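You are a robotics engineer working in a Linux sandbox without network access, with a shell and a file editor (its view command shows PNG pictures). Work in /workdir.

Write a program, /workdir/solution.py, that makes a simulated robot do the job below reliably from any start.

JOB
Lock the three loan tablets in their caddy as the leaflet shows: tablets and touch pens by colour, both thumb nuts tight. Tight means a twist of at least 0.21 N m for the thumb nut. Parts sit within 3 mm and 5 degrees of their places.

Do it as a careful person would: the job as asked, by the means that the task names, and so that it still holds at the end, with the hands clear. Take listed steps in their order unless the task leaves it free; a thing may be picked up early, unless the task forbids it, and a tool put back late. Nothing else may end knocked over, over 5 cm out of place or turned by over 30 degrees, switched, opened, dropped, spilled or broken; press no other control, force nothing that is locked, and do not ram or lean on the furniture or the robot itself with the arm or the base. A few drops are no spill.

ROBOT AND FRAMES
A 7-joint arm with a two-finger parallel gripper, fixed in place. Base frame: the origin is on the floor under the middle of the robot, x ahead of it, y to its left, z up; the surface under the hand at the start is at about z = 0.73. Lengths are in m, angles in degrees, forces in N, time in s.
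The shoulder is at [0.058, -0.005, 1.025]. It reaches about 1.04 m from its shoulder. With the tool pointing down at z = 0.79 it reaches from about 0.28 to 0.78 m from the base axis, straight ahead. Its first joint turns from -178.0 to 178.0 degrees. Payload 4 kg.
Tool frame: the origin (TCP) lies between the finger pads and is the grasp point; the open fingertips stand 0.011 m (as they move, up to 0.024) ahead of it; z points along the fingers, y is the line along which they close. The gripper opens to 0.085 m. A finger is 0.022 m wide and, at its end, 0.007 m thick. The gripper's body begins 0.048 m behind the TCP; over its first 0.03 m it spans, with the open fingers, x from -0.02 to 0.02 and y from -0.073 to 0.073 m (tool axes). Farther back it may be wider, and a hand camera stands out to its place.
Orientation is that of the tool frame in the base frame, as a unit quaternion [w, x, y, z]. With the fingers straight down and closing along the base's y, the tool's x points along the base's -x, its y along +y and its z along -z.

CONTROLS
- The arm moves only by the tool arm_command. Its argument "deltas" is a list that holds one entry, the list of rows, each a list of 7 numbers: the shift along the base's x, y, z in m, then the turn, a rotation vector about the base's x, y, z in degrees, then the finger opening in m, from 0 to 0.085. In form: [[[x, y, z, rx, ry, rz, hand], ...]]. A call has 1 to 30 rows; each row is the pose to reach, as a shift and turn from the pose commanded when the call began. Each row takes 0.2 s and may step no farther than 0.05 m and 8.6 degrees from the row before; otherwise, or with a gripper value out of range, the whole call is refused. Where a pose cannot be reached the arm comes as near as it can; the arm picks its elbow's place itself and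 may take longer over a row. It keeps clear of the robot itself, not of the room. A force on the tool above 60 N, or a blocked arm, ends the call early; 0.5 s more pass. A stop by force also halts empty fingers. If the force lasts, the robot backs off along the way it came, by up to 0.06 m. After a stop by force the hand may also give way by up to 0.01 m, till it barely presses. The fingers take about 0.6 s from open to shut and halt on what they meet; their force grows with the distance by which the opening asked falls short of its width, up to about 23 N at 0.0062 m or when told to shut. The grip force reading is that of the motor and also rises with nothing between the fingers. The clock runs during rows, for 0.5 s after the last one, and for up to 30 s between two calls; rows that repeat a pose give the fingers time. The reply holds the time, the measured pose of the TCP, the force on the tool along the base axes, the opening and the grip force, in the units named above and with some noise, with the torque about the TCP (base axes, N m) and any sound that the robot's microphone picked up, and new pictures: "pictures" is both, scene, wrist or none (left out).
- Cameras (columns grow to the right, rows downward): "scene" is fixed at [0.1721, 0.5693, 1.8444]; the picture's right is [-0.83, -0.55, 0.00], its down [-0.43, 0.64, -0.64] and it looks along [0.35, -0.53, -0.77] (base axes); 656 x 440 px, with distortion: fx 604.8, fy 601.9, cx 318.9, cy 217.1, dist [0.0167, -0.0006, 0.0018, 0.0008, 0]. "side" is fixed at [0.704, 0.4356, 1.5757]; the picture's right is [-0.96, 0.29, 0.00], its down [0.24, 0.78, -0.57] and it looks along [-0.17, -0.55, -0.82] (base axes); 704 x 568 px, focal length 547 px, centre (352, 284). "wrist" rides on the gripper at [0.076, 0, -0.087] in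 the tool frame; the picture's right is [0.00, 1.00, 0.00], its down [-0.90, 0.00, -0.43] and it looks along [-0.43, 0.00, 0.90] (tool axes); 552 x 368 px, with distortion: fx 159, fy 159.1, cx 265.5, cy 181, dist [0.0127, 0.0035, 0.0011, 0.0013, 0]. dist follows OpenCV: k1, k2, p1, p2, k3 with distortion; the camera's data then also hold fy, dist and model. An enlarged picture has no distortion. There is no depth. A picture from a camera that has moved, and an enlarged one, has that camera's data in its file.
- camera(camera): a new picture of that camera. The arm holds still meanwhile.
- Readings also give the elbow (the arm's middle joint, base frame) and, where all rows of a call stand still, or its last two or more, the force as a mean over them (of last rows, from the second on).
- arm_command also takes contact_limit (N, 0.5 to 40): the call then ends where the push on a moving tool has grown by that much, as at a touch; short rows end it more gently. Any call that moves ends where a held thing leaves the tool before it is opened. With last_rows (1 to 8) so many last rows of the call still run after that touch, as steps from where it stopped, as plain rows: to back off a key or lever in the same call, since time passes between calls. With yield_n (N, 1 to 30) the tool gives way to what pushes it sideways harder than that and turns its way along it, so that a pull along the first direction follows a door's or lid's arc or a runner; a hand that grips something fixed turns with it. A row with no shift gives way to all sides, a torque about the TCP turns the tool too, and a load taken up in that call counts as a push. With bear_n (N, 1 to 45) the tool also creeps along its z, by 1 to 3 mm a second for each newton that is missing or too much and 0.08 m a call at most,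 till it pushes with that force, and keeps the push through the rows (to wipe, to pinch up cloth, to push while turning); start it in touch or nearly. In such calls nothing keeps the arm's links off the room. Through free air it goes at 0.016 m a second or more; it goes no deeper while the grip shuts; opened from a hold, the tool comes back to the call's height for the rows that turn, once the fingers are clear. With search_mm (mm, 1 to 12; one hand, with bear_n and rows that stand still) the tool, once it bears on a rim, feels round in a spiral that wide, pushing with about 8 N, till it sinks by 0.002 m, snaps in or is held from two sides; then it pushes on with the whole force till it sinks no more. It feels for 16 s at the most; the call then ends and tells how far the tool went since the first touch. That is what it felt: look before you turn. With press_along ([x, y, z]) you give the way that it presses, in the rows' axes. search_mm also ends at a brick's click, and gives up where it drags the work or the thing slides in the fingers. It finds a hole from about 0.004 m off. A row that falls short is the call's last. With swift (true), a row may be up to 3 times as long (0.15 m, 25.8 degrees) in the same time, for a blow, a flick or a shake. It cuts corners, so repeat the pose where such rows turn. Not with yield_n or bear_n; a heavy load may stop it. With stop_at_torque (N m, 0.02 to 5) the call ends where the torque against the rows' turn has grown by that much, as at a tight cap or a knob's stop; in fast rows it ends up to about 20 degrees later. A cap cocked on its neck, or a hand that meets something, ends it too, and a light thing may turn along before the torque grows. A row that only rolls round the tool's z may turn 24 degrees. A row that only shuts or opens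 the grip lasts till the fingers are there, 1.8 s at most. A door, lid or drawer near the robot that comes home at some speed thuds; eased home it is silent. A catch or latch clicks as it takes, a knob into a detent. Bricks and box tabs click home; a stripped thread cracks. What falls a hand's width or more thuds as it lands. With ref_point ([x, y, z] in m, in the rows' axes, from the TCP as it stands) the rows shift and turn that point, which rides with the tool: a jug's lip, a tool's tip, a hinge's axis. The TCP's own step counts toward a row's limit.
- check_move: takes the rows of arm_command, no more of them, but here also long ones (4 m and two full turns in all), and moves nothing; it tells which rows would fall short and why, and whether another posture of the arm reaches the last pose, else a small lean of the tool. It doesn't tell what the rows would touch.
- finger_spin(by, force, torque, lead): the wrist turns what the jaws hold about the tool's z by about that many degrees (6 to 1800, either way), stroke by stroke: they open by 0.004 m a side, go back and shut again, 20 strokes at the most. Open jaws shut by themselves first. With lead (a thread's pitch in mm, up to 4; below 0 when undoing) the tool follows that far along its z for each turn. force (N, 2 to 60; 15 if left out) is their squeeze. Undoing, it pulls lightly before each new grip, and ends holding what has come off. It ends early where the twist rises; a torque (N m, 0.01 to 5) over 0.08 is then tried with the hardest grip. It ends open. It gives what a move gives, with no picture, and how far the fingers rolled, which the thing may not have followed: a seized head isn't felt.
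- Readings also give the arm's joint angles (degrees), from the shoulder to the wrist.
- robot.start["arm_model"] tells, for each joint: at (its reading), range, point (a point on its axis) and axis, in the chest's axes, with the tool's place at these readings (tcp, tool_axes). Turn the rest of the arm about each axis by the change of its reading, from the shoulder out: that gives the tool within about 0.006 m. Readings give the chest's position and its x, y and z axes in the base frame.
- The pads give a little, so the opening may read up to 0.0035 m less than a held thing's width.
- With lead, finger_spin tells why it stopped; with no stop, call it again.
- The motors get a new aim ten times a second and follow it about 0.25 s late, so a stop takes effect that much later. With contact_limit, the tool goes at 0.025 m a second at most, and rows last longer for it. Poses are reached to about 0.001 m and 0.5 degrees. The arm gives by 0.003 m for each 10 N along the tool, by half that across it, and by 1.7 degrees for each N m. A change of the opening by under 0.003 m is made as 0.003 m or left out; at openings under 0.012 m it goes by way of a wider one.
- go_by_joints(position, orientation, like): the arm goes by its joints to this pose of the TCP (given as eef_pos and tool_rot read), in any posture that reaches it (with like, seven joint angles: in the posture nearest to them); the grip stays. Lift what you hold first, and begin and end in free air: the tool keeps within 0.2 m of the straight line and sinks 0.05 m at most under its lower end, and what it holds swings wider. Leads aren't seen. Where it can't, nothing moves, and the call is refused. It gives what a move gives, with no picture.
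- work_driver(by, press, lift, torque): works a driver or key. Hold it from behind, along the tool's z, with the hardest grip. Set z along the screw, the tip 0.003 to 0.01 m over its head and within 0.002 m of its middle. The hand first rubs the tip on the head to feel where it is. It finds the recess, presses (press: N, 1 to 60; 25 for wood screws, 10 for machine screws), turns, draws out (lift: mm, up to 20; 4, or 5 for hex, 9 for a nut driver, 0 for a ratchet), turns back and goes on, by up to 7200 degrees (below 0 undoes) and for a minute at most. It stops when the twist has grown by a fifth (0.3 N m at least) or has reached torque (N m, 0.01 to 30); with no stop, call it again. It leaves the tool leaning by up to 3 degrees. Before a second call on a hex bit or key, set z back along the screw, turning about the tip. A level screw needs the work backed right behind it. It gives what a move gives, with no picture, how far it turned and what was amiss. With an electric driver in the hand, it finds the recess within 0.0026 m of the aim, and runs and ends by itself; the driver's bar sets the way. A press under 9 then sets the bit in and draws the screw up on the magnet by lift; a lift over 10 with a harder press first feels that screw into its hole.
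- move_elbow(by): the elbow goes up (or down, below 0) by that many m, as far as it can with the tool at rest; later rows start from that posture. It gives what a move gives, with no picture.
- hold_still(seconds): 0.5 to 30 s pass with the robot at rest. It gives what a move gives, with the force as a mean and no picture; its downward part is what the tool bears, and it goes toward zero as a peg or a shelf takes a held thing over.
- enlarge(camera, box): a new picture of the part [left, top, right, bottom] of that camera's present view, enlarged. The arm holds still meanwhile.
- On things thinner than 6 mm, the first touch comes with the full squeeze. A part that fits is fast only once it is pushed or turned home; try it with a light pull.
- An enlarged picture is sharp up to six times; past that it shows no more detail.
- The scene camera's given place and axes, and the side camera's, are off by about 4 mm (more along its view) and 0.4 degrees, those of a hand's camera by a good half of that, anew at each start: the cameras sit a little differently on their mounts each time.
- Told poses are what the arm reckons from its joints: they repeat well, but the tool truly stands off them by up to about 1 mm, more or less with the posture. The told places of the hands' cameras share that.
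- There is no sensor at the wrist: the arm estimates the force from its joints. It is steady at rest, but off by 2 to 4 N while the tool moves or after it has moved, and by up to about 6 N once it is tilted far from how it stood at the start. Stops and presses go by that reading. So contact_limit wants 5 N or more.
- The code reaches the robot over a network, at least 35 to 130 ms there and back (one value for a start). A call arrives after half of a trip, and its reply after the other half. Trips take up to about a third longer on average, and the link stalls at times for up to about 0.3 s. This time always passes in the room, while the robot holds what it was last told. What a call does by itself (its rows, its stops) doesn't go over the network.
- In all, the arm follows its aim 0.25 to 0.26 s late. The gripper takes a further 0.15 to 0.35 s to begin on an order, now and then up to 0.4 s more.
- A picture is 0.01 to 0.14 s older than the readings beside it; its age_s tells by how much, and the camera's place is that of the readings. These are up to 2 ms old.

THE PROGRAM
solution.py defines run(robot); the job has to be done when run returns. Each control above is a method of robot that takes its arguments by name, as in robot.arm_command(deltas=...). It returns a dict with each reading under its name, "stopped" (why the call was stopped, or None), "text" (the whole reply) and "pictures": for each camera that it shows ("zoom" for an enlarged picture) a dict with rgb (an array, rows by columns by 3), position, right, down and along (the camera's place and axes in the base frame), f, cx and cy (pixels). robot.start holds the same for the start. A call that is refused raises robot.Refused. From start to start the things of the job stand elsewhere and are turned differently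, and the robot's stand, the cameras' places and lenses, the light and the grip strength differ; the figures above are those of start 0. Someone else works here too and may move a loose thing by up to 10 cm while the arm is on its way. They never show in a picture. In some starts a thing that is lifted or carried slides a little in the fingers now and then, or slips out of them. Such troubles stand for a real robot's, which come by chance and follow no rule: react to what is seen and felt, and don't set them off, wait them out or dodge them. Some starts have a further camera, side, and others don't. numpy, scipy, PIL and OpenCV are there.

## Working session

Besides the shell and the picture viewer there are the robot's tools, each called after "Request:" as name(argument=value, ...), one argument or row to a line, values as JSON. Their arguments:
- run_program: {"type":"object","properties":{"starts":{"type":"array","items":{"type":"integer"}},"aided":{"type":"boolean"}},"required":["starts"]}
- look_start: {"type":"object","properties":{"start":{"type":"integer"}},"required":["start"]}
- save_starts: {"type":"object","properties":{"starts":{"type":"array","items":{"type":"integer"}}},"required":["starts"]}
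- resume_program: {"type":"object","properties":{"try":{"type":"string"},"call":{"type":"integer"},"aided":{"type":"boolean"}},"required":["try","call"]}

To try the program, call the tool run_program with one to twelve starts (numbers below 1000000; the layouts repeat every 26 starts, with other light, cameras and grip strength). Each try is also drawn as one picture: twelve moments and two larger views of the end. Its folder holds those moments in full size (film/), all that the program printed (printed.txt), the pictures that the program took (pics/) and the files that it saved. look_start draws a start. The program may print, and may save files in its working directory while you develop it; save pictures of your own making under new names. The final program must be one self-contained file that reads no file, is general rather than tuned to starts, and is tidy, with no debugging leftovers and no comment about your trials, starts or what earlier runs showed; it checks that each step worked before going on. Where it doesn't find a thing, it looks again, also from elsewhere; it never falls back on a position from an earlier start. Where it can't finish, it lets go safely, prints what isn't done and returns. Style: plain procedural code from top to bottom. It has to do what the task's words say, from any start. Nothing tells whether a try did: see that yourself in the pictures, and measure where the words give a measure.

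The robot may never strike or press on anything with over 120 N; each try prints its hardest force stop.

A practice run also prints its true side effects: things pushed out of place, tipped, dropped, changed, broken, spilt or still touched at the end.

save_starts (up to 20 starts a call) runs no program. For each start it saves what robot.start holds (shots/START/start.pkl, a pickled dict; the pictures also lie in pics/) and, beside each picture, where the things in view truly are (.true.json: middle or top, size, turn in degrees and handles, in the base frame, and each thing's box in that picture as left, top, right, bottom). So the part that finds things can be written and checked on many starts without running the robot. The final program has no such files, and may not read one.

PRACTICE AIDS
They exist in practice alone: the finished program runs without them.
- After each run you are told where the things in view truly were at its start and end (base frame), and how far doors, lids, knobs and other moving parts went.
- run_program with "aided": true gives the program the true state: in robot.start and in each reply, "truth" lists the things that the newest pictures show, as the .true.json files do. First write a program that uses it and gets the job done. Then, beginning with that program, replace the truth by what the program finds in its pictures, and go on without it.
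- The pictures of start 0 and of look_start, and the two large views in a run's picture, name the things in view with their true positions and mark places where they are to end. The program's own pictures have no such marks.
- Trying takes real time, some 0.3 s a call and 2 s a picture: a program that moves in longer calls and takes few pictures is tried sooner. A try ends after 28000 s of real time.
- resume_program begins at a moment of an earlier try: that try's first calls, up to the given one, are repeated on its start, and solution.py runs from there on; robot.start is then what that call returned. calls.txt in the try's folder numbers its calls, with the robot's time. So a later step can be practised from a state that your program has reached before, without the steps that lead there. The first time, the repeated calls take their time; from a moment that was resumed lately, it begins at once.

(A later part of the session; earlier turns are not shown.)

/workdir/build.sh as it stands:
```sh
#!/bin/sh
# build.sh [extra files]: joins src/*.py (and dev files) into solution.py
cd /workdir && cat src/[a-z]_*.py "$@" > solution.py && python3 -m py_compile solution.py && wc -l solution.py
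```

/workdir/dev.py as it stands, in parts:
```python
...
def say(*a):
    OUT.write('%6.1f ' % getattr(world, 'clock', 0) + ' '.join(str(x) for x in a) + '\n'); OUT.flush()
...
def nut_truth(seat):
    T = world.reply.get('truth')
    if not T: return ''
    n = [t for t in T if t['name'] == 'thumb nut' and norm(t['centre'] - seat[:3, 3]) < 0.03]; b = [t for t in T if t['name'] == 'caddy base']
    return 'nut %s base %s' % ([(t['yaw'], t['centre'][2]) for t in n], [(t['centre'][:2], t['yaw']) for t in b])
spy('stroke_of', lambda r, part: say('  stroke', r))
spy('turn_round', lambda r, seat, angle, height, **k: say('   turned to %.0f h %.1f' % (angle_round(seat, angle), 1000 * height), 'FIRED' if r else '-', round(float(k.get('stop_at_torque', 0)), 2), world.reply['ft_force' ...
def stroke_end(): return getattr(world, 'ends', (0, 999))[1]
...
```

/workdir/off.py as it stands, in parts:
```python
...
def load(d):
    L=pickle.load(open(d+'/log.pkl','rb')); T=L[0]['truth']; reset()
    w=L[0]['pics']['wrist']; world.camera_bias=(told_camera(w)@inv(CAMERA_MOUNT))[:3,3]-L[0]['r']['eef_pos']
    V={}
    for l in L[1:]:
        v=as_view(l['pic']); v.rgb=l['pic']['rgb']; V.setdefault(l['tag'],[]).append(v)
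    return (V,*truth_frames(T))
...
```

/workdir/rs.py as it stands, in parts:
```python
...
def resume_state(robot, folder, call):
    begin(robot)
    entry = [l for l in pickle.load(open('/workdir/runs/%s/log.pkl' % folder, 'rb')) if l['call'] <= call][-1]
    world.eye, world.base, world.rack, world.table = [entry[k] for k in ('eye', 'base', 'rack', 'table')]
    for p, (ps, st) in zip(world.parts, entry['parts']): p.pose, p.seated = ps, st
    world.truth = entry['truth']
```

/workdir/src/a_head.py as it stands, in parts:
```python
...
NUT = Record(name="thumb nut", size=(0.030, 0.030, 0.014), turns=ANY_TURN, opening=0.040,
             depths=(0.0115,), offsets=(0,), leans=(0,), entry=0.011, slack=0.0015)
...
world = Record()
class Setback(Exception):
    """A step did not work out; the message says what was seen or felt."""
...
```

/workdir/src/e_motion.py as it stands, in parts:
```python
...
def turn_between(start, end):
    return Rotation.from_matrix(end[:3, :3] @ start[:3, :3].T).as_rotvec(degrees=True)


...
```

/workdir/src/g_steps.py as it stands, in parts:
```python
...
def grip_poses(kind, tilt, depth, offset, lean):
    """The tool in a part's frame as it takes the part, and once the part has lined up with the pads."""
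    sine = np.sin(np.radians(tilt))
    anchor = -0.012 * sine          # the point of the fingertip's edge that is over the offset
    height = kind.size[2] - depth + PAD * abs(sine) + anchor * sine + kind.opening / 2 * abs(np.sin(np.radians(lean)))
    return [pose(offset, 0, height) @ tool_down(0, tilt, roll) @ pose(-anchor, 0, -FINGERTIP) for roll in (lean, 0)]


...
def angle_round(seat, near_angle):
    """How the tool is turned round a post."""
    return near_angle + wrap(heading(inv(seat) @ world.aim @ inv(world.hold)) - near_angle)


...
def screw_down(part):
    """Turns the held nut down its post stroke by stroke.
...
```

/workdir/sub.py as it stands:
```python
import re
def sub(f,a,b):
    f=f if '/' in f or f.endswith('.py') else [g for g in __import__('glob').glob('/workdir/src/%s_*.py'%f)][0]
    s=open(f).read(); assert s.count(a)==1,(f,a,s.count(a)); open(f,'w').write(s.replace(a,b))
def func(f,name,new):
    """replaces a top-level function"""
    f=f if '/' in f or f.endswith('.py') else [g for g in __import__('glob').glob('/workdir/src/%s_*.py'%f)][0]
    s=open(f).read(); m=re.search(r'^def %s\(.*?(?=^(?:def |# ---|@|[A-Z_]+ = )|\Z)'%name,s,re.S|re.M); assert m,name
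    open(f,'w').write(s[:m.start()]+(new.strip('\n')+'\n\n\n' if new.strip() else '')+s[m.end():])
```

```bash
cd /workdir && cat rs.py; cat x.py; grep -n "INSTALL thumb\|stroke \[" runs/029_start7/dev.txt; awk '$1>1040 && $1<1115' runs/029_start7/dev.txt | cut -c1-200
```

```text
# ---- resuming from a logged state (development only)
def resume_state(robot, folder, call):
    begin(robot)
    entry = [l for l in pickle.load(open('/workdir/runs/%s/log.pkl' % folder, 'rb')) if l['call'] <= call][-1]
    world.eye, world.base, world.rack, world.table = [entry[k] for k in ('eye', 'base', 'rack', 'table')]
    for p, (ps, st) in zip(world.parts, entry['parts']): p.pose, p.seated = ps, st
    world.truth = entry['truth']
def _run(robot):
    resume_state(robot, '025_start0', 830)
    part = world.parts[-1]; seat = world.base @ part.seat
    def nut():
        return min([t for t in world.reply['truth'] if t['name'] == 'thumb nut'], key=lambda t: norm(t['centre'] - seat[:3, 3]))['yaw']
    def show(tag, r=None):
        say(tag, 'Tz', world.reply['ft_torque'][2], 'F', world.reply['finger_force'], 'gap', world.gap, 'tool %.1f nut %s' % (angle_round(seat, 0), nut()), r)
    taking, hold = grip_poses(NUT, 0, 0.0115, 0, 0)
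    world.grip = Record(seat=0, start=0, hold=hold, taking=taking); world.hold = hold; world.opening = NUT.opening
    travel(carry_to(raised(seat, 0.03))); move(carry_to(seat), 0.004)
    def stroke(tag, a, b, shut, **k):
        set_fingers(NUT.opening); turn_round(seat, a, 0)
        if shut: set_fingers(0.0)
        r = turn_round(seat, b, 0, **k); show(tag, r and r[:60])
    for t in (0.1, 0.15, 0.2, 0.3):
        stroke('open %.2f' % t, 45, -45, False, stop_at_torque=t)
    for t in (0.25, 0.3, 0.35, 0.4, 0.45, 0.5, 0.6):
        stroke('shut %.2f' % t, 45, -45, True, stop_at_torque=t)
    for t in (0.3, 0.45, 0.7):
        set_fingers(NUT.opening); turn_round(seat, 0, 0)
        r = note(robot.finger_spin(by=120, force=15, torque=t, lead=1.25)); world.aim = world.tool
        show('spin %.2f' % t, [l for l in r['text'].split('\n') if not l.startswith(('clock', 'eef', 'tool_rot', 'ft_', 'finger_', 'joint', 'elbow', 'chest', 'truth'))])
    stroke('undo', -45, 45, True)
    stroke('undo', -45, 45, True)
    for k in range(5): stroke('do', 45, -45, True)
    stroke('undo', -45, 45, True)
    for t in (0.25, 0.3, 0.45):
        set_fingers(NUT.opening); turn_round(seat, 0, 0)
        r = note(robot.finger_spin(by=200, force=15, torque=t, lead=1.25)); world.aim = world.tool
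        show('spin %.2f' % t, [l for l in r['text'].split('\n') if not l.startswith(('clock', 'eef', 'tool_rot', 'ft_', 'finger_', 'joint', 'elbow', 'chest', 'truth'))])
    set_fingers(NUT.opening); move(raised(world.aim, 0.04))
265:1009.3 INSTALL thumb nut None [  0. -88.] call 409
275:1052.4   stroke [5, -80]
339:1467.4   stroke [30, -80]
366:1537.7 INSTALL thumb nut None [ 0. 88.] call 609
376:1591.6   stroke [155, 15]
1044.6    lowered, left 0.0 [-0.   0.1] F [0.0, -0.5, 2.2] call 424
1051.2    wiggled, left -0.5 True [2.3, -1.4, -2.0]
1052.4    lowered, left -0.5 [-0.1 -0.6] F [2.0, -1.2, -1.7] call 426
1052.4   stroke [5, -80]
1057.0    turned to -80 h 6.2 - 0.39 [1.2, -3.4, -1.3] 0.03 nut [(95.0, 0.902)] base [([0.706, 0.265], -36.0)]
1070.5    turned to -80 h 5.9 - 0.39 [2.0, -3.5, 1.6] 0.0296 nut [(11.0, 0.902)] base [([0.706, 0.265], -36.0)]
1084.0    turned to -80 h 5.6 - 0.39 [2.2, -3.6, 1.7] 0.0292 nut [(-73.0, 0.902)] base [([0.706, 0.265], -36.0)]
1097.1    turned to -80 h 5.3 - 0.39 [5.3, -2.4, -0.2] 0.0292 nut [(-159.0, 0.901)] base [([0.706, 0.265], -36.0)]
1111.8    turned to -80 h 5.0 - 0.39 [-0.2, -6.0, 0.8] 0.0296 nut [(115.0, 0.901)] base [([0.706, 0.265], -36.0)]
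```

```bash
cd /workdir && python3 - <<'EOF'
from sub import *
sub('dev.py', "nut_truth(seat)) if world.opening == 0 else None)", "nut_truth(seat), 'q', np.round(world.joints).astype(int).tolist()) if world.opening == 0 else say('   back to %.0f' % angle_round(seat, angle), (inv(seat) @ world.tool @ inv(world.hold))[:3, 3] * 1000, world.reply['ft_force'], nut_truth(seat), 'q', np.round(world.joints).astype(int).tolist(), world.reply['elbow']))")
EOF
cat > x.py <<'EOF'
def _run(robot):
    resume_state(robot, '029_start7', 426)
    part = world.parts[-2]
    taking, hold = grip_poses(NUT, 16, 0.0115, 0, 0)
    world.grip = Record(seat=0, start=75, hold=hold, taking=taking, choice=(16, 0.0115, 0, 0))
    entry = [l for l in pickle.load(open('/workdir/runs/029_start7/log.pkl', 'rb')) if l['call'] <= 426][-1]
    world.hold, world.held, world.opening = entry['hold'], part, 0.0
    part.seated = True
    screw_down(part)
EOF
sh build.sh dev.py rs.py x.py
```

```text
1490 solution.py
```

Request:
resume_program(
  try="029_start7",
  call=426,
  aided=true,
)

```text
start 7: the program ran to its end; ended at 1461 s after 148 calls; force stops 0; side effects: caddy nut1 is still touched; picture: runs/030_start7/film.png
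truly, at the start (base frame, m): caddy base middle [0.706, 0.265, 0.815], turned -36.0 degrees; loan tablet middle [0.511, 0.486, 0.803], turned -45.0 degrees; loan tablet middle [0.488, 0.509, 0.803], turned -45.0 degrees; loan tablet middle [0.465, 0.532, 0.803], turned -45.0 degrees; divider middle [0.442, 0.555, 0.776], turned -45.0 degrees; divider middle [0.423, 0.574, 0.776], turned -45.0 degrees; divider middle [0.404, 0.593, 0.776], turned -45.0 degrees; divider middle [0.385, 0.612, 0.776], turned -45.0 degrees; touch pen middle [0.361, 0.672, 0.789], turned -45.0 degrees; touch pen middle [0.389, 0.7, 0.789], turned -45.0 degrees; touch pen middle [0.417, 0.728, 0.789], turned -45.0 degrees; lock bar middle [0.616, 0.415, 0.736], turned 38.0 degrees; spacer sleeve middle [0.377, 0.435, 0.748], turned -61.0 degrees; spacer sleeve middle [0.413, 0.388, 0.748], turned 16.0 degrees; thumb nut middle [0.535, 0.167, 0.737], turned -76.0 degrees; thumb nut middle [0.461, 0.319, 0.737], turned -165.0 degrees
truly, at the end (base frame, m): caddy base middle [0.693, 0.251, 0.815], turned -44.0 degrees; loan tablet middle [0.703, 0.262, 0.805], turned -44.0 degrees; loan tablet middle [0.732, 0.234, 0.805], turned -44.0 degrees; loan tablet middle [0.674, 0.29, 0.805], turned -44.0 degrees; divider middle [0.688, 0.275, 0.778], turned -44.0 degrees; divider middle [0.717, 0.248, 0.778], turned -43.0 degrees; divider middle [0.659, 0.303, 0.778], turned -44.0 degrees; divider middle [0.746, 0.22, 0.778], turned -44.0 degrees; touch pen middle [0.642, 0.141, 0.791], turned -58.0 degrees; touch pen middle [0.585, 0.202, 0.791], turned -77.0 degrees; touch pen middle [0.613, 0.168, 0.791], turned -71.0 degrees; lock bar middle [0.702, 0.261, 0.882], turned -44.0 degrees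; spacer sleeve middle [0.639, 0.321, 0.858], turned -94.0 degrees; spacer sleeve middle [0.766, 0.201, 0.858], turned -10.0 degrees; thumb nut middle [0.535, 0.167, 0.737], turned -76.0 degrees; thumb nut middle [0.766, 0.2, 0.895], turned -30.0 degrees
Traceback (most recent call last):
  File "solution.py", line 1471, in run
    try: _run(Spy(robot))
         ~~~~^^^^^^^^^^^^
  File "solution.py", line 1490, in _run
    screw_down(part)
    ~~~~~~~~~~^^^^^^
  File "solution.py", line 1230, in screw_down
    raise Setback("it is no longer on its post")
<run_path>.Setback: it is no longer on its post
```

```bash
cd /workdir; grep -E "back to|turned to -80" runs/030_start7/dev.txt | sed -E 's/base \[.*\)\] q/q/' | cut -c1-190 | awk 'NR%4<2 || NR>34'
```

```text
1057.0    turned to -80 h 6.3 - 0.39 [4.2, -3.3, -2.2] 0.03 nut [(95.0, 0.902)] q [25, 66, 17, 21, -4, 83, -44]
1076.9    back to 5 [0.1 0.8 6.2] [0.6, 0.2, 1.1] nut [(17.0, 0.902)] q [11, 66, -8, 20, -4, 83, 46] [0.4371, 0.0691, 1.1981]
1083.3    turned to -80 h 5.7 - 0.39 [3.1, -1.2, 1.8] 0.0292 nut [(-69.0, 0.902)] q [25, 65, 16, 22, -3, 82, -45]
1102.1    back to 5 [-0.1  1.   5.2] [0.1, -0.2, 2.7] nut [(-158.0, 0.901)] q [11, 66, -9, 21, -3, 82, 46] [0.437, 0.067, 1.199]
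1108.9    turned to -80 h 5.1 - 0.39 [3.8, -3.3, -0.1] 0.0296 nut [(116.0, 0.901)] q [25, 65, 15, 23, -2, 81, -45]
1127.9    back to 5 [-0.   0.7  4.2] [-1.0, -0.2, 1.3] nut [(31.0, 0.901)] q [11, 66, -8, 21, -5, 82, 46] [0.4371, 0.069, 1.199]
1135.5    turned to -80 h 4.6 - 0.39 [4.4, -3.3, 1.7] 0.03 nut [(-53.0, 0.9)] q [25, 64, 16, 24, -3, 81, -44]
1155.4    back to 5 [-0.   0.8  4.3] [-0.7, 0.7, 1.1] nut [(-132.0, 0.9)] q [11, 66, -9, 22, -4, 82, 46] [0.4368, 0.066, 1.2]
1163.3    turned to -80 h 4.0 - 0.39 [2.0, -3.3, -0.1] 0.0292 nut [(142.0, 0.9)] q [25, 65, 15, 22, -2, 82, -45]
1183.2    back to 5 [0.6 1.9 3. ] [-0.5, -0.1, 1.3] nut [(55.0, 0.899)] q [11, 65, -8, 23, -4, 81, 46] [0.4348, 0.069, 1.2039]
1194.4    back to 5 [0.  0.5 3.9] [0.0, 1.2, 0.4] nut [(-6.0, 0.899)] q [11, 65, -8, 22, -4, 81, 46] [0.4362, 0.067, 1.202]
1215.5    turned to -80 h 2.9 - 0.49 [4.1, -3.9, 0.9] 0.03 nut [(-176.0, 0.899)] q [25, 65, 15, 23, -2, 81, -45]
1222.0    back to 5 [0.3 1.8 3. ] [-0.9, -0.3, 0.9] nut [(-176.0, 0.899)] q [11, 66, -9, 22, -3, 82, 45] [0.4368, 0.0679, 1.2001]
1242.1    turned to -80 h 2.3 - 0.49 [2.3, -2.9, -0.1] 0.0292 nut [(19.0, 0.898)] q [25, 65, 14, 24, -2, 81, -45]
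1248.5    back to 5 [0.1 1.8 2.6] [0.0, -0.6, 0.5] nut [(19.0, 0.898)] q [11, 66, -10, 22, -2, 82, 46] [0.437, 0.067, 1.1999]
1267.9    turned to -80 h 1.7 - 0.49 [4.7, -3.8, 0.7] 0.0292 nut [(-158.0, 0.898)] q [25, 65, 14, 24, -1, 80, -45]
1274.6    back to 5 [0.9 4.3 1.6] [0.1, -0.7, 1.9] nut [(-151.0, 0.898)] q [11, 66, -10, 22, -2, 82, 45] [0.4371, 0.068, 1.199]
1287.7    back to 5 [1.7 5.  0.4] [2.3, -1.6, 1.3] nut [(157.0, 0.897)] q [11, 66, -10, 22, -2, 82, 45] [0.4369, 0.0681, 1.1991]
1294.0    turned to -80 h 1.1 - 0.49 [4.1, -6.1, 1.0] 0.0292 nut [(78.0, 0.897)] q [24, 64, 14, 24, -1, 80, -45]
1300.8    back to 5 [2.4 5.4 0.6] [-1.4, -0.8, 0.5] nut [(114.0, 0.897)] q [11, 66, -10, 22, -2, 82, 45] [0.4371, 0.0671, 1.199]
1307.6    turned to -80 h 0.8 - 0.49 [5.1, -4.7, 0.3] 0.0296 nut [(26.0, 0.897)] q [24, 65, 14, 24, -1, 80, -45]
1314.3    back to 5 [2.8 6.6 0.9] [0.1, -0.1, 0.7] nut [(91.0, 0.897)] q [11, 65, -11, 23, -1, 81, 45] [0.4351, 0.0669, 1.203]
1320.9    turned to -80 h 0.5 - 0.49 [2.1, -6.4, 1.0] 0.03 nut [(5.0, 0.897)] q [24, 64, 14, 24, -1, 80, -45]
1327.4    back to 5 [ 3.5  7.  -1.2] [0.7, -0.4, 1.8] nut [(66.0, 0.897)] q [11, 66, -10, 21, -2, 82, 45] [0.4381, 0.0701, 1.1959]
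1333.8    turned to -80 h 0.2 - 0.49 [2.2, -6.4, 1.3] 0.0292 nut [(-14.0, 0.897)] q [24, 64, 14, 24, -1, 80, -45]
1340.5    back to 5 [3.5 5.8 0.4] [-1.3, -0.3, 1.1] nut [(45.0, 0.897)] q [11, 66, -11, 22, -2, 82, 45] [0.437, 0.068, 1.198]
1346.9    turned to -80 h 0.0 - 0.49 [3.1, -7.8, -1.0] 0.0288 nut [(-40.0, 0.897)] q [24, 65, 14, 24, -1, 80, -45]
1353.7    back to 5 [ 3.7  5.6 -0.2] [-1.0, -2.2, 1.4] nut [(11.0, 0.897)] q [11, 66, -11, 20, -1, 83, 45] [0.4391, 0.0692, 1.194]
1367.8    turned to -80 h 0.0 - 0.49 [1.9, -4.8, 0.5] 0.0288 nut [(-72.0, 0.897)] q [24, 65, 14, 24, -1, 81, -45]
1374.6    back to 5 [ 0.5  2.2 -0.6] [-1.6, 1.2, 2.5] nut [(-38.0, 0.897)] q [11, 65, -11, 23, -1, 81, 46] [0.4369, 0.065, 1.2011]
1388.8    turned to -80 h 0.0 - 0.49 [-1.6, -6.3, -3.6] 0.0292 nut [(-127.0, 0.896)] q [24, 66, 14, 22, -1, 82, -46]
1395.4    back to 5 [2.8 1.9 1.5] [-0.2, -0.1, 0.6] nut [(-96.0, 0.896)] q [11, 66, -11, 22, -1, 82, 46] [0.4381, 0.0662, 1.1981]
1409.6    turned to -80 h 0.0 - 0.49 [2.3, -4.0, 4.9] 0.0292 nut [(173.0, 0.896)] q [24, 65, 13, 22, -1, 82, -45]
1416.4    back to 5 [ 0.2  3.7 -3.7] [0.5, 2.2, 6.2] nut [(-143.0, 0.896)] q [10, 65, -12, 24, -1, 80, 45] [0.4359, 0.0641, 1.2031]
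1430.6    turned to -80 h 0.0 - 0.49 [0.1, -5.4, -8.5] 0.0288 nut [(138.0, 0.896)] q [24, 66, 13, 22, 0, 82, -46]
1437.7    back to 5 [1.9 2.4 7. ] [-0.2, 0.2, 2.1] nut [(138.0, 0.896)] q [11, 66, -12, 20, -1, 83, 46] [0.4391, 0.065, 1.196]
1451.9    turned to -80 h 0.0 - 0.49 [-2.2, 5.8, 14.2] 0.0288 nut [(49.0, 0.896)] q [24, 66, 13, 21, -1, 83, -45]
1458.7    back to 5 [ -2.   -4.7 -13.2] [3.2, 6.6, 2.4] nut [(46.0, 0.896)] q [10, 64, -12, 28, 0, 76, 45] [0.4339, 0.059, 1.2088]
```

```bash
cd /workdir && cat > x.py <<'EOF'
def _run(robot):
    global send
    resume_state(robot, '029_start7', 426)
    part = world.parts[-2]
    taking, hold = grip_poses(NUT, 16, 0.0115, 0, 0)
    world.grip = Record(seat=0, start=75, hold=hold, taking=taking, choice=(16, 0.0115, 0, 0))
    entry = [l for l in pickle.load(open('/workdir/runs/029_start7/log.pkl', 'rb')) if l['call'] <= 426][-1]
    world.hold, world.held, world.opening = entry['hold'], part, 0.0
    part.seated = True
    seat = world.base @ part.seat
    inner = send
    world.cmd = world.tool[:3, 3].copy()
    def send(poses, **k):
        world.cmd = world.cmd + (poses[-1] - world.aim)[:3, 3]
        r = inner(poses, **k)
        if r: world.cmd = world.tool[:3, 3].copy()
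        R = seat[:3, :3]
        say('      call', len(poses), 'open' if world.opening else 'shut', 'o', (world.cmd - poses[-1][:3, 3]) @ R * 1000, 'e', (world.tool[:3, 3] - world.cmd) @ R * 1000, 'rot', turn_between(poses[-1], world.tool) @ R, 'F', np.array(world.reply['ft_force']) @ R, [l for l in world.reply['text'].split('\n') if not l.startswith(('clock', 'eef', 'tool_rot', 'ft_', 'finger_', 'joint', 'elbow', 'chest', 'truth'))])
        if world.clock > 1340: raise Setback('enough')
        return r
    screw_down(part)
EOF
sh build.sh dev.py rs.py x.py
```

```text
1502 solution.py
```

Request:
resume_program(
  try="029_start7",
  call=426,
  aided=true,
)

```text
start 7: the program ran to its end; ended at 1345 s after 88 calls; force stops 0; side effects: caddy nut1 is still touched; picture: runs/031_start7/film.png
truly, at the start (base frame, m): caddy base middle [0.706, 0.265, 0.815], turned -36.0 degrees; loan tablet middle [0.511, 0.486, 0.803], turned -45.0 degrees; loan tablet middle [0.488, 0.509, 0.803], turned -45.0 degrees; loan tablet middle [0.465, 0.532, 0.803], turned -45.0 degrees; divider middle [0.442, 0.555, 0.776], turned -45.0 degrees; divider middle [0.423, 0.574, 0.776], turned -45.0 degrees; divider middle [0.404, 0.593, 0.776], turned -45.0 degrees; divider middle [0.385, 0.612, 0.776], turned -45.0 degrees; touch pen middle [0.361, 0.672, 0.789], turned -45.0 degrees; touch pen middle [0.389, 0.7, 0.789], turned -45.0 degrees; touch pen middle [0.417, 0.728, 0.789], turned -45.0 degrees; lock bar middle [0.616, 0.415, 0.736], turned 38.0 degrees; spacer sleeve middle [0.377, 0.435, 0.748], turned -61.0 degrees; spacer sleeve middle [0.413, 0.388, 0.748], turned 16.0 degrees; thumb nut middle [0.535, 0.167, 0.737], turned -76.0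 degrees; thumb nut middle [0.461, 0.319, 0.737], turned -165.0 degrees
truly, at the end (base frame, m): caddy base middle [0.7, 0.266, 0.815], turned -37.0 degrees; loan tablet middle [0.708, 0.277, 0.805], turned -37.0 degrees; loan tablet middle [0.741, 0.252, 0.805], turned -37.0 degrees; loan tablet middle [0.676, 0.301, 0.805], turned -37.0 degrees; divider middle [0.724, 0.265, 0.778], turned -37.0 degrees; divider middle [0.661, 0.313, 0.778], turned -37.0 degrees; divider middle [0.757, 0.241, 0.778], turned -37.0 degrees; touch pen middle [0.663, 0.15, 0.791], turned -52.0 degrees; touch pen middle [0.6, 0.198, 0.791], turned -67.0 degrees; touch pen middle [0.632, 0.175, 0.791], turned -64.0 degrees; lock bar middle [0.709, 0.277, 0.882], turned -37.0 degrees; spacer sleeve middle [0.638, 0.329, 0.858], turned -87.0 degrees; spacer sleeve middle [0.779, 0.224, 0.858], turned -2.0 degrees; thumb nut middle [0.535, 0.167, 0.737], turned -76.0 degrees; thumb nut middle [0.779, 0.224, 0.898], turned -79.0 degrees; model seat middle [0.933, 0.197, 0.779], turned -45.0 degrees
Traceback (most recent call last):
  File "solution.py", line 1471, in run
    try: _run(Spy(robot))
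         ~~~~^^^^^^^^^^^^
  File "solution.py", line 1502, in _run
    screw_down(part)
    ~~~~~~~~~~^^^^^^
  File "solution.py", line 1226, in screw_down
    if turn_round(seat, start, height):
       ~~~~~~~~~~^^^^^^^^^^^^^^^^^^^^^
  File "solution.py", line 1407, in outer
    r = inner(*a, **k)
  File "solution.py", line 1192, in turn_round
    return glide(path, 0.03, **options)
  File "solution.py", line 600, in glide
    stopped = send([path((call + share) / calls) for share in (*shares, 1)], **options)
  File "solution.py", line 1500, in send
    if world.clock > 1340: raise Setback('enough')
                           ^^^^^^^^^^^^^^^^^^^^^^^
<run_path>.Setback: enough
```

```bash
cd /workdir; grep -E " call " runs/031_start7/dev.txt | cut -c1-220 | awk 'NR<10 || (NR>56)'
```

```text
1057.0       call 19 shut o [0. 0. 0.] e [-0.5 -1.1 -0.1] rot [-0.1  0.2  0.3] F [-1.1 -5.5 -1.9] []
1059.0       call 3 open o [0.2 0.6 0.1] e [-0.5 -1.1 -0.2] rot [-0.   0.1  0.2] F [-2.5 -0.2  1. ] ['mean force: [-1.18, -2.25, 0.76]']
1063.8       call 21 open o [0.4 0.9 0.1] e [0.5 1.3 0.4] rot [0.  0.6 0. ] F [-1.1  0.3  1.1] []
1065.3       call 3 shut o [-0.1 -0.2 -0.1] e [ 0.3 -1.6  1. ] rot [-0.2 -0.2 -0.3] F [ 0.6 -1.5  1.8] ['mean force: [1.0, -0.48, 1.41]']
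1070.1       call 21 shut o [-0.2  0.7 -0.6] e [-0.5 -1.9  1.4] rot [-0.2 -0.2  0.3] F [-0.1 -2.9  1.9] []
1071.7       call 3 open o [ 0.2  1.3 -1. ] e [0.2 0.7 0.3] rot [ 0.1 -0.   0. ] F [-1.   1.4  0.3] ['mean force: [-0.87, -0.59, 0.62]']
1076.5       call 21 open o [-0.   0.3 -0.6] e [0.4 1.6 0.5] rot [-0.2  0.1 -0.1] F [0.4 0.4 1. ] []
1078.0       call 3 shut o [-0.2 -0.6 -0.6] e [ 0.4 -1.   1.1] rot [-0.4 -0.1 -0.1] F [ 2.6 -1.8  1.2] ['mean force: [2.14, 0.96, 1.13]']
1082.8       call 21 shut o [-0.3  0.2 -0.8] e [ 0.1 -1.9  1.1] rot [-0.  -0.3  0.1] F [ 2.4 -3.9  0.1] []
1245.5       call 21 shut o [ 0.8  0.6 -0.7] e [-5.  -5.7  0.2] rot [-0.4  0.1 -0.2] F [-5.3 -4.9 -0.5] []
1247.5       call 3 open o [ 2.9  3.2 -0.5] e [-5.2 -5.9  0.3] rot [-0.2  0.  -0.1] F [-2.2  1.5 -0.5] ['mean force: [-2.51, -0.86, -0.5]']
1252.2       call 21 open o [ 4.1  4.5 -0.4] e [-0.2  1.   0.6] rot [0.2 0.5 0.5] F [-1.   0.4  0.8] []
1253.8       call 3 shut o [ 2.2  1.7 -0.5] e [-0.2  0.8  0.6] rot [-0.   0.3  0.2] F [-0.9 -0.5  0.7] ['mean force: [-0.42, -0.81, 0.67]']
1259.0       call 21 shut o [ 1.2  0.5 -0.5] e [-5.5 -5.   0.4] rot [-0.3  0.1 -0.5] F [-4.5 -6.5  0.8] []
1260.8       call 3 open o [ 3.3  2.7 -0.5] e [-5.5 -5.1  0.4] rot [-0.  -0.  -0.2] F [-0.4 -1.2  0.3] ['mean force: [0.83, -0.89, 0.39]']
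1265.6       call 21 open o [ 4.4  3.9 -0.5] e [-0.1  1.1  0.9] rot [0.  0.3 0. ] F [-0.2  0.1  0.7] []
1267.3       call 3 shut o [ 2.3  1.4 -0.7] e [-0.   1.2  1. ] rot [-0.1  0.2  0.5] F [-0.8  0.1  1.4] ['mean force: [-0.48, -0.53, 1.21]']
1272.1       call 21 shut o [ 1.2  0.1 -0.8] e [-4.9 -4.9  1. ] rot [-0.4 -0.   0. ] F [-5.5 -5.2  1.3] []
1274.1       call 3 open o [ 3.   2.5 -0.9] e [-5.  -5.1  1. ] rot [-0.2 -0.   0. ] F [-0.6 -0.8 -0.2] ['mean force: [0.29, -0.96, -0.16]']
1278.9       call 21 open o [ 4.   3.8 -1. ] e [-0.1  1.5  0.9] rot [0.  0.3 0. ] F [-0.4  1.3 -0.3] []
1280.5       call 3 shut o [ 2.1  1.2 -0.9] e [-0.1  1.8  1. ] rot [ 0.   0.2 -0.1] F [-0.1  2.4  0.4] ['mean force: [-1.87, 0.92, 0.2]']
1285.7       call 21 shut o [ 1.1 -0.3 -0.9] e [-5.  -3.6  0.6] rot [-0.2  0.  -0.3] F [-6.7 -3.2  0.4] []
1287.6       call 3 open o [ 3.   1.6 -0.8] e [-5.  -3.7  0.5] rot [-0.  -0.1 -0.3] F [-1.6 -0.7 -0.4] ['mean force: [-0.45, -1.59, -0.3]']
1292.4       call 21 open o [ 4.   2.7 -0.7] e [-0.1  1.   0.4] rot [0.4 0.3 0.2] F [-0.8  1.6  0.5] []
1294.0       call 3 shut o [ 2.   0.9 -0.6] e [-0.1  2.9  0.7] rot [0.3 0.2 0.1] F [-1.3  3.6  1. ] ['mean force: [-3.17, 0.75, 0.99]']
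1299.2       call 21 shut o [ 1.1 -1.  -0.7] e [-4.7 -2.9  0.6] rot [-0.4  0.2 -0.4] F [-4.5 -1.6 -1.3] []
1301.2       call 3 open o [ 2.9  0.9 -0.6] e [-4.9 -3.   0.5] rot [-0.2  0.1 -0.3] F [ 0.5  1.5 -1.5] ['mean force: [-0.88, 1.24, -1.43]']
1305.9       call 21 open o [ 3.9  1.9 -0.6] e [-0.3  1.1  0.9] rot [0.1 0.1 0.5] F [-0.5 -0.5  2.6] []
1307.7       call 3 shut o [ 2.1  0.4 -0.7] e [-0.   3.9  0.9] rot [0.3 0.1 0.3] F [-2.1  2.4  3.7] ['mean force: [-2.23, -0.51, 3.21]']
1312.5       call 21 shut o [ 1.  -1.7 -0.8] e [-4.4 -2.2  1.1] rot [-0.1  0.4 -0.2] F [-7. -3.  1.] []
1314.5       call 3 open o [ 2.7  0.2 -1. ] e [-4.5 -2.3  1.1] rot [ 0.   0.1 -0.2] F [-0.3 -2.2  0.8] ['mean force: [1.62, -1.62, 0.73]']
1319.2       call 21 open o [ 3.6  1.2 -1. ] e [-0.3  1.   0.9] rot [0.2 0.2 0.5] F [-0.4  2.2  2.4] []
1321.0       call 3 shut o [ 2.   0.1 -1. ] e [0.1 4.2 1.1] rot [0.4 0.2 0.4] F [-1.4  4.9  3.4] ['mean force: [-3.94, 1.39, 3.03]']
1325.8       call 21 shut o [-2.9 -3.4 -0. ] e [0. 0. 0.] rot [-0.3  0.2 11.7] F [-0.4 -0.9  1.8] ['stopped in row 16: the torque grew by the amount asked; the commanded pose is now the measured one']
1327.3       call 3 open o [0. 0. 0.] e [ 0.   0.  -0.1] rot [0. 0. 0.] F [ 0.2 -1.1  1.2] ['mean force: [0.9, -0.59, 1.33]']
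1331.5       call 18 open o [0. 0. 0.] e [ 0.6  0.2 -0. ] rot [-0.   0.2 -0.1] F [0.8 0.4 1.8] []
1333.1       call 3 shut o [-0.3 -0.1  0. ] e [ 1.2  5.1 -0. ] rot [0.4 0.2 0.1] F [-2.4  6.9  2.4] ['mean force: [-4.83, 1.57, 2.27]']
1337.8       call 21 shut o [-0.8 -2.6  0. ] e [-2.9  0.6 -0.4] rot [0.4 0.2 0.3] F [-6.9  4.4  1.2] []
1339.8       call 3 open o [ 1.1 -1.6  0.2] e [-3.   0.6 -0.5] rot [0.2 0.1 0.1] F [-1.4  1.7 -0.5] ['mean force: [-2.21, -0.17, -0.39]']
1344.6       call 21 open o [ 2.  -1.1  0.3] e [ 0.4  0.5 -0.6] rot [ 0.1 -0.3 -0.2] F [1.3 1.3 1.9] []
1344.6 PRINT Traceback (most recent call last):
```

```bash
cd /workdir && grep -E " call |turned to" runs/031_start7/dev.txt | sed -E "s/\['mean.*//; s/nut \[\((-?[0-9.]+), [0-9.]+\)\]/nut \1/; s/h [0-9.]+ - .* nut/nut/" | cut -c1-150 | awk 'NR>12 && NR<72' | grep -v "call 3 shut"
```

```text
1084.8       call 3 open o [-0.2  1.  -1. ] e [ 0.1 -1.9  1.1] rot [-0.2 -0.1  0. ] F [ 0.3 -0.1  0.1] 
1089.6       call 21 open o [-0.1  1.5 -1. ] e [-0.2  1.3  1. ] rot [ 0.1  0.6 -0.1] F [-0.8  0.2  1. ] []
1096.3       call 21 shut o [ 0.4  1.3 -1.3] e [-1.  -1.8  1.4] rot [-0.7  0.   0.1] F [-1.6 -5.2  0.9] []
1096.3    turned to -80 nut -158.0 base [([0.706, 0.265], -36.0)] q [25, 64, 16, 24, -2, 81, -45]
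1098.1       call 3 open o [ 0.7  1.5 -1.4] e [-1.  -1.9  1.5] rot [-0.3  0.   0.1] F [-1.6 -1.2  0.3] 
1102.9       call 21 open o [ 0.8  1.7 -1.5] e [ 0.6  1.4 -0.1] rot [ 0.2  0.1 -0.1] F [0.3 0.6 1.1] []
1109.7       call 21 shut o [ 0.2  1.3 -0.8] e [-1.  -2.8  0.3] rot [ 0.  -0.1  0.4] F [ 1.5 -5.6  1.3] []
1109.7    turned to -80 nut 112.0 base [([0.706, 0.265], -36.0)] q [24, 65, 15, 22, -2, 82, -44]
1111.6       call 3 open o [ 0.6  2.1 -0.5] e [-1.1 -2.9  0.2] rot [ 0.1 -0.2  0.2] F [-0.1 -0.4  1.3] 
1116.4       call 21 open o [ 0.8  2.5 -0.3] e [0.1 1.6 0.3] rot [-0.1  0.3 -0.2] F [-0.7 -0.2 -0.4] []
1122.8       call 21 shut o [ 0.4  1.7 -0.9] e [-1.3 -2.8  2. ] rot [-0.3 -0.2  0. ] F [-2.2 -3.5  0. ] []
1122.8    turned to -80 nut 22.0 base [([0.706, 0.265], -36.0)] q [25, 64, 15, 24, -2, 81, -45]
1124.8       call 3 open o [ 0.8  2.2 -1.4] e [-1.3 -2.8  2.2] rot [-0.2 -0.1  0. ] F [-0.8 -0.1 -0.6] 
1129.5       call 21 open o [ 1.1  2.5 -1.8] e [0.2 1.3 1.1] rot [0.1 0.6 0.1] F [1.4 0.8 0.9] []
1136.1       call 21 shut o [ 0.5  1.9 -1.8] e [-1.7 -3.4  2. ] rot [-0.2 -0.4  0.4] F [-2.2 -7.2  0.3] []
1136.1    turned to -80 nut -68.0 base [([0.706, 0.264], -36.0)] q [25, 64, 14, 24, -2, 80, -45]
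1137.9       call 3 open o [ 1.1  2.6 -1.9] e [-1.6 -3.5  2. ] rot [-0.1 -0.2  0.2] F [-2.5 -2.  -0.3] 
1142.7       call 21 open o [ 1.3  3.  -1.9] e [0.4 1.4 0.6] rot [0.1 0.2 0. ] F [-0.9  0.9  1.5] []
1149.8       call 21 shut o [ 0.3  2.  -1.3] e [-1.6 -4.7  0.8] rot [-0.3 -0.2 -0.1] F [ 1.6 -6.9  1. ] []
1149.8    turned to -80 nut -148.0 base [([0.705, 0.265], -36.0)] q [25, 65, 14, 23, -2, 81, -45]
1151.6       call 3 open o [ 0.9  3.3 -1. ] e [-1.7 -4.7  0.8] rot [-0.2 -0.1  0.1] F [0.  0.3 1. ] 
1156.4       call 21 open o [ 1.3  4.  -0.9] e [0.2 1.1 0.7] rot [-0.2  0.3 -0.3] F [-1.1 -0.3  1.2] []
1162.7       call 21 shut o [ 0.6  2.6 -1.2] e [-2.2 -5.1  1.8] rot [-0.4 -0.2 -0.3] F [ 0.2 -7.2  0. ] []
1162.7    turned to -80 nut 149.0 base [([0.705, 0.265], -36.0)] q [25, 65, 14, 23, -1, 81, -46]
1164.7       call 3 open o [ 1.4  3.9 -1.5] e [-2.3 -5.2  1.8] rot [-0.2 -0.1 -0.2] F [-0.2  0.7 -0.3] 
1169.5       call 21 open o [ 1.8  4.5 -1.6] e [0.3 0.9 0.5] rot [0.2 0.5 0.3] F [-1.8 -0.9  1.7] []
1176.2       call 21 shut o [ 0.4  2.7 -1.3] e [-3.2 -4.9  1. ] rot [-0.2 -0.3  0.1] F [ 0.4 -8.  -0.3] []
1176.2    turned to -80 nut 138.0 base [([0.704, 0.265], -36.0)] q [24, 64, 14, 24, -1, 81, -45]
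1178.0       call 3 open o [ 1.8  3.8 -1.1] e [-3.2 -5.   1.1] rot [ 0.  -0.1  0. ] F [ 1.5 -1.4 -0.3] 
1182.8       call 21 open o [ 2.5  4.4 -1.1] e [-0.   1.2  0.5] rot [0.4 0.3 0.2] F [-1.8 -0.6  1.8] []
1190.3       call 21 shut o [ 1.   2.3 -1.2] e [-3.4 -6.2  1.3] rot [-0.4 -0.   0. ] F [-1.2 -7.1 -1.1] []
1190.3    turned to -80 nut 93.0 base [([0.704, 0.265], -36.0)] q [24, 65, 14, 23, -1, 81, -45]
1192.3       call 3 open o [ 2.2  4.3 -1.2] e [-3.5 -6.3  1.3] rot [-0.2 -0.   0. ] F [-1.   0.4 -1.4] 
1197.1       call 21 open o [ 2.8  5.3 -1.3] e [0.4 1.2 1.1] rot [0.1 0.3 0. ] F [0.7 0.5 2.3] []
1204.5       call 21 shut o [ 0.7  2.6 -1.7] e [-4.2 -6.8  2.4] rot [-0.2 -0.3  0.2] F [-3.5 -8.4  1.1] []
1204.5    turned to -80 nut 70.0 base [([0.702, 0.265], -37.0)] q [24, 64, 14, 24, -1, 81, -45]
1206.5       call 3 open o [ 2.4  4.7 -2. ] e [-4.3 -6.9  2.3] rot [-0.1 -0.1  0.1] F [-0.9 -0.8 -0.6] 
1211.2       call 21 open o [ 3.4  5.8 -2.2] e [0.  1.7 0.6] rot [0.1 0.5 0.1] F [-2.2 -1.1  1. ] []
1219.3       call 21 shut o [ 1.1  2.5 -1.3] e [-4.9 -5.8  0.2] rot [-0.5 -0.2 -0.2] F [-2.6 -5.7  1.2] []
1219.3    turned to -80 nut 40.0 base [([0.701, 0.265], -37.0)] q [25, 64, 14, 25, -1, 80, -45]
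1221.1       call 3 open o [ 3.   4.2 -0.8] e [-5.  -6.   0.2] rot [-0.2 -0.1 -0.1] F [0.  1.  1.2] 
1225.8       call 21 open o [ 4.   5.1 -0.5] e [0.5 1.5 0.5] rot [0.3 0.6 0.1] F [-1.1  0.9  1.6] []
1232.4       call 21 shut o [ 0.6  1.  -0.7] e [-4.9 -5.8  0.9] rot [-0.2  0.1  0. ] F [-5.1 -6.7  0.3] []
1232.4    turned to -80 nut -8.0 base [([0.7, 0.265], -37.0)] q [24, 65, 14, 24, -1, 81, -45]
1234.4       call 3 open o [ 2.8  3.4 -0.8] e [-5.1 -5.9  0.9] rot [-0.1 -0.1  0. ] F [-0.4 -1.2  0.3] 
1239.1       call 21 open o [ 3.9  4.6 -0.9] e [0.2 1.  0.5] rot [0.1 0.2 0.2] F [-1.2 -0.9  0.6] []
1245.5       call 21 shut o [ 0.8  0.6 -0.7] e [-5.  -5.7  0.2] rot [-0.4  0.1 -0.2] F [-5.3 -4.9 -0.5] []
```

```bash
cd /workdir && for s in 1 7 10 15 18 20 22 23; do echo "== $s"; grep -E " grip " runs/029_start$s/dev.txt | sed -E 's/.* grip //; s/ cpu.*//; s/ease //; s/0\.0/./g' | tr '\n' '|'; echo; done; awk '$1>262 && $1<300' runs/029_start10/dev.txt | cut -c1-200
```

```text
== 1
(32, .26, -.18, -7) 0 0 3.3|(32, .26, -.18, -7) 0 0 3.4|(24, .26, 0, -7) 0 0 3.8|(8, .18, -.18, -18) 0 0 3.8|(16, .3, 0, 0) 0 0 3.7|(16, .3, 0, 0) 0 0 3.6|(24, .3, 0, 0) 0 0 3.7|(8, .28, 0, 0) 0 345 4.0|(8, .28, 0, 0) 0 0 3.9|(8, .28, -.04, 0) 0 330 4.0|(24, .22, 0, 0) 75 315 3.2|(16, .22, 0, 0) 15 330 4.0|(32, .095, 0, 0) 180 180 3.6|(32, .115, 0, 0) 30 345 3.4|(8, .115, 0, 0) 300 0 4.0|
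== 7
(32, .26, -.18, -7) 0 0 3.4|(32, .26, -.18, -7) 0 0 3.4|(24, .26, 0, -7) 0 0 3.9|(8, .18, 0, -18) 0 0 4.0|(16, .3, 0, 0) 0 0 3.9|(16, .3, 0, 0) 0 0 3.9|(16, .3, 0, 0) 0 0 3.8|(16, .28, 0, 0) 15 345 3.8|(8, .28, 0, 0) 345 345 4.0|(24, .28, 0, 0) 15 345 3.9|(8, .28, 0, 0) 15 0 3.8|(16, .22, 0, 0) 45 330 3.9|(0, .22, -.04, 0) 45 330 4.0|(8, .095, 0, 0) 0 180 3.9|(16, .115, 0, 0) 75 0 3.8|(16, .115, 0, 0) 0 0 4.0|(-8, .115, 0, 0) 255 90 3.6|(16, .28, -.04, 0) 0 0 2.5|(16, .28, -.04, 0) 0 0 3.3|(8, .28, -.04, 0) 30 30 3.8|
== 10
(32, .26, -.18, -7) 0 0 3.3|(32, .26, -.18, -7) 0 0 3.3|(24, .26, 0, -7) 0 0 4.0|(0, .26, -.12, -18) 0 0 3.5|(16, .3, 0, 0) 0 0 4.0|(8, .3, 0, 0) 0 0 4.0|(16, .3, 0, 0) 0 0 4.0|(16, .28, 0, 0) 15 0 3.8|(8, .28, 0, 0) 0 0 4.0|(8, .28, 0, 0) 0 0 4.0|(24, .28, 0, 0) 15 15 3.9|(16, .28, 0, 0) 15 0 4.0|(8, .22, 0, 0) 60 345 4.0|(0, .22, 0, 0) 60 0 3.9|(0, .095, 0, 0) 0 180 3.7|(8, .115, 0, 0) 120 15 3.7|(0, .115, 0, 0) 30 30 4.0|
== 15
(32, .26, -.18, -7) 0 0 3.3|(32, .26, -.18, -7) 0 0 3.3|(16, .26, -.06, -7) 0 0 3.9|(0, .26, -.12, -18) 0 0 3.5|(16, .3, 0, 0) 0 0 3.9|(8, .3, 0, 0) 0 0 3.8|(16, .3, 0, 0) 0 0 3.8|(8, .28, 0, 0) 0 345 4.0|(0, .28, -.04, 0) 0 0 3.9|(0, .28, -.04, 0) 0 0 3.9|(-16, .22, 0, 0) 330 180 3.4|(24, .22, 0, 0) 15 330 4.0|(0, .095, 0, 0) 0 180 3.8|(16, .115, 0, 0) 330 345 3.9|(0, .115, 0, 0) 330 0 4.0|
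== 18
(32, .26, -.18, -7) 0 0 3.4|(32, .26, -.18, -7) 0 0 3.3|
== 20
(32, .26, -.18, -7) 0 0 3.2|(40, .26, -.18, -7) 0 0 3.1|(24, .26, 0, -7) 0 0 3.9|(0, .26, -.12, -18) 0 0 3.6|(16, .3, 0, 0) 0 0 4.0|(0, .3, 0, 0) 0 0 4.0|(16, .3, 0, 0) 0 0 3.9|(16, .28, 0, 0) 30 345 3.9|(16, .28, 0, 0) 30 0 3.8|(8, .28, 0, 0) 0 0 4.0|(8, .28, 0, 0) 30 0 3.9|(24, .22, 0, 0) 0 330 4.0|(0, .22, 0, 0) 15 345 4.0|(0, .095, 0, 0) 180 180 3.8|(0, .095, 0, 0) 180 180 3.8|(0, .115, 0, 0) 0 0 4.0|(0, .115, 0, 0) 345 15 3.9|
== 22
(32, .26, -.18, -7) 0 0 3.3|(32, .26, -.18, -7) 0 0 3.3|(24, .26, 0, -7) 0 0 3.8|(0, .26, -.12, -18) 0 0 3.3|(16, .3, 0, 0) 0 0 3.9|(16, .3, 0, 0) 0 0 3.8|(24, .3, 0, 0) 0 0 3.8|(8, .28, 0, 0) 0 345 4.0|(0, .28, -.04, 0) 0 0 3.9|(8, .28, 0, 0) 0 0 3.9|(24, .22, 0, 0) 345 315 4.0|(8, .22, 0, 0) 330 330 4.0|(40, .095, -.3, -8) 180 180 3.1|(24, .115, 0, 0) 345 345 3.6|(0, .115, 0, 0) 315 0 4.0|
== 23
(40, .26, -.18, -7) 0 0 3.0|(32, .26, -.18, -7) 0 0 2.8|(16, .26, -.06, -7) 0 0 3.9|(0, .26, -.12, -18) 0 0 3.6|(16, .3, 0, 0) 0 0 4.0|(0, .3, 0, 0) 0 0 4.0|(16, .3, 0, 0) 0 0 4.0|(8, .28, 0, 0) 30 345 3.9|(16, .28, 0, 0) 30 0 3.9|(8, .28, 0, 0) 30 0 3.9|(0, .22, 0, 0) 45 330 4.0|(24, .22, 0, 0) 30 0 3.9|(0, .095, 0, 0) 0 180 3.8|(0, .115, 0, 0) 15 0 4.0|(-8, .115, 0, 0) 15 15 4.0|
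 267.0    v25 divider [-0.  -0.2  0.   0. ] 1.00 TRUE [-1.  -0.3 -1. ] tilt 0
 267.0   grip (0, 0.026, -0.012, -18) 0 0 ease 3.5 cpu 0.3
 272.1    v26 divider [-0.   0.5  0.  -0.1] 0.73 TRUE [-1.  -0.8 -1. ] tilt 0
 278.8   taken gap 0.0092 hold [0.3 0.  0.7] F 29.3 call 104
 282.0       SLID #105 divider ['install', 'lift', 'move'] z 830 TRUE [3.3 6.9 1. ] tilt 7 [-2.7, -2.6, -12.8] 0.0088
 284.8       SLID #106 divider ['install', 'lift', 'move'] z 861 TRUE [ 3.4 -0.2 -1.3] tilt 20 [1.1, 0.1, 1.3] 0.004
 284.8 PRINT divider: the arm fell short of its pose
 294.9       SLID #110 divider ['install', 'recover', 'move'] z 1010 TRUE [ 3.  -0.3 -1.1] tilt 23 [1.3, 0.3, 0.4] 0.004
```

```bash
cd /workdir && cat tplan.py
```

```text
from off import *
import json
from multiprocessing import Pool
def layout(i):
    T={}
    for f in glob.glob(f'shots/{i}/pics/*.true.json'):
        for t in json.load(open(f))['things']: T[(t['name'],tuple(t['centre']))]=t
    T=list(T.values()); reset(); g,tb,tr=truth_frames(T)
    if len(g('loan tablet'))!=3: print(i,'tablets',len(g('loan tablet')))
    world.base,world.rack=tb,tr
    for p,r in zip(parts_of(DIVIDER),RACK_DIVIDERS): p.pose=tr@pose(0,r,RACK_FLOOR)
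    for p in parts_of(TABLET): p.pose=tr@pose(0,dict(pink=.0325,yellow=0,teal=-.0325)[p.colour],RACK_FLOOR)
    for p in parts_of(PEN): p.pose=tr@pose(*RACK_PENS[dict(yellow=0,pink=1,teal=2)[p.colour]],RACK_FLOOR)
    for k,n in ((SLEEVE,'spacer sleeve'),(BAR,'lock bar'),(NUT,'thumb nut')):
        for p,t in zip(parts_of(k),g(n)): p.pose=pose(*t['centre'][:2],.73,t['yaw'])
def one(i):
    layout(i); out='%2d '%i; t=time.time()
    for p in world.parts:
        if p.pose is None: out+=' ??'; continue
        try:
            gr=choose_grip(p); c=gr.choice
            out+=' %s%d,%d,%d%s:%.1f'%(p.kind.name[0] if p.kind not in (PEN,NUT) else p.kind.name[6].upper(),c[0],c[1]*1000,c[2]*1000,',L%d'%c[3] if c[3] else '',gr.ease)
        except Setback as e: out+=' FAIL('+p.kind.name+')'
        p.seated=True
    return out+' %.0fs'%(time.time()-t)
if __name__=='__main__':
    with Pool(4) as P:
        for o in P.map(one,[int(a) for a in sys.argv[1:]] or range(26)): print(o)
```

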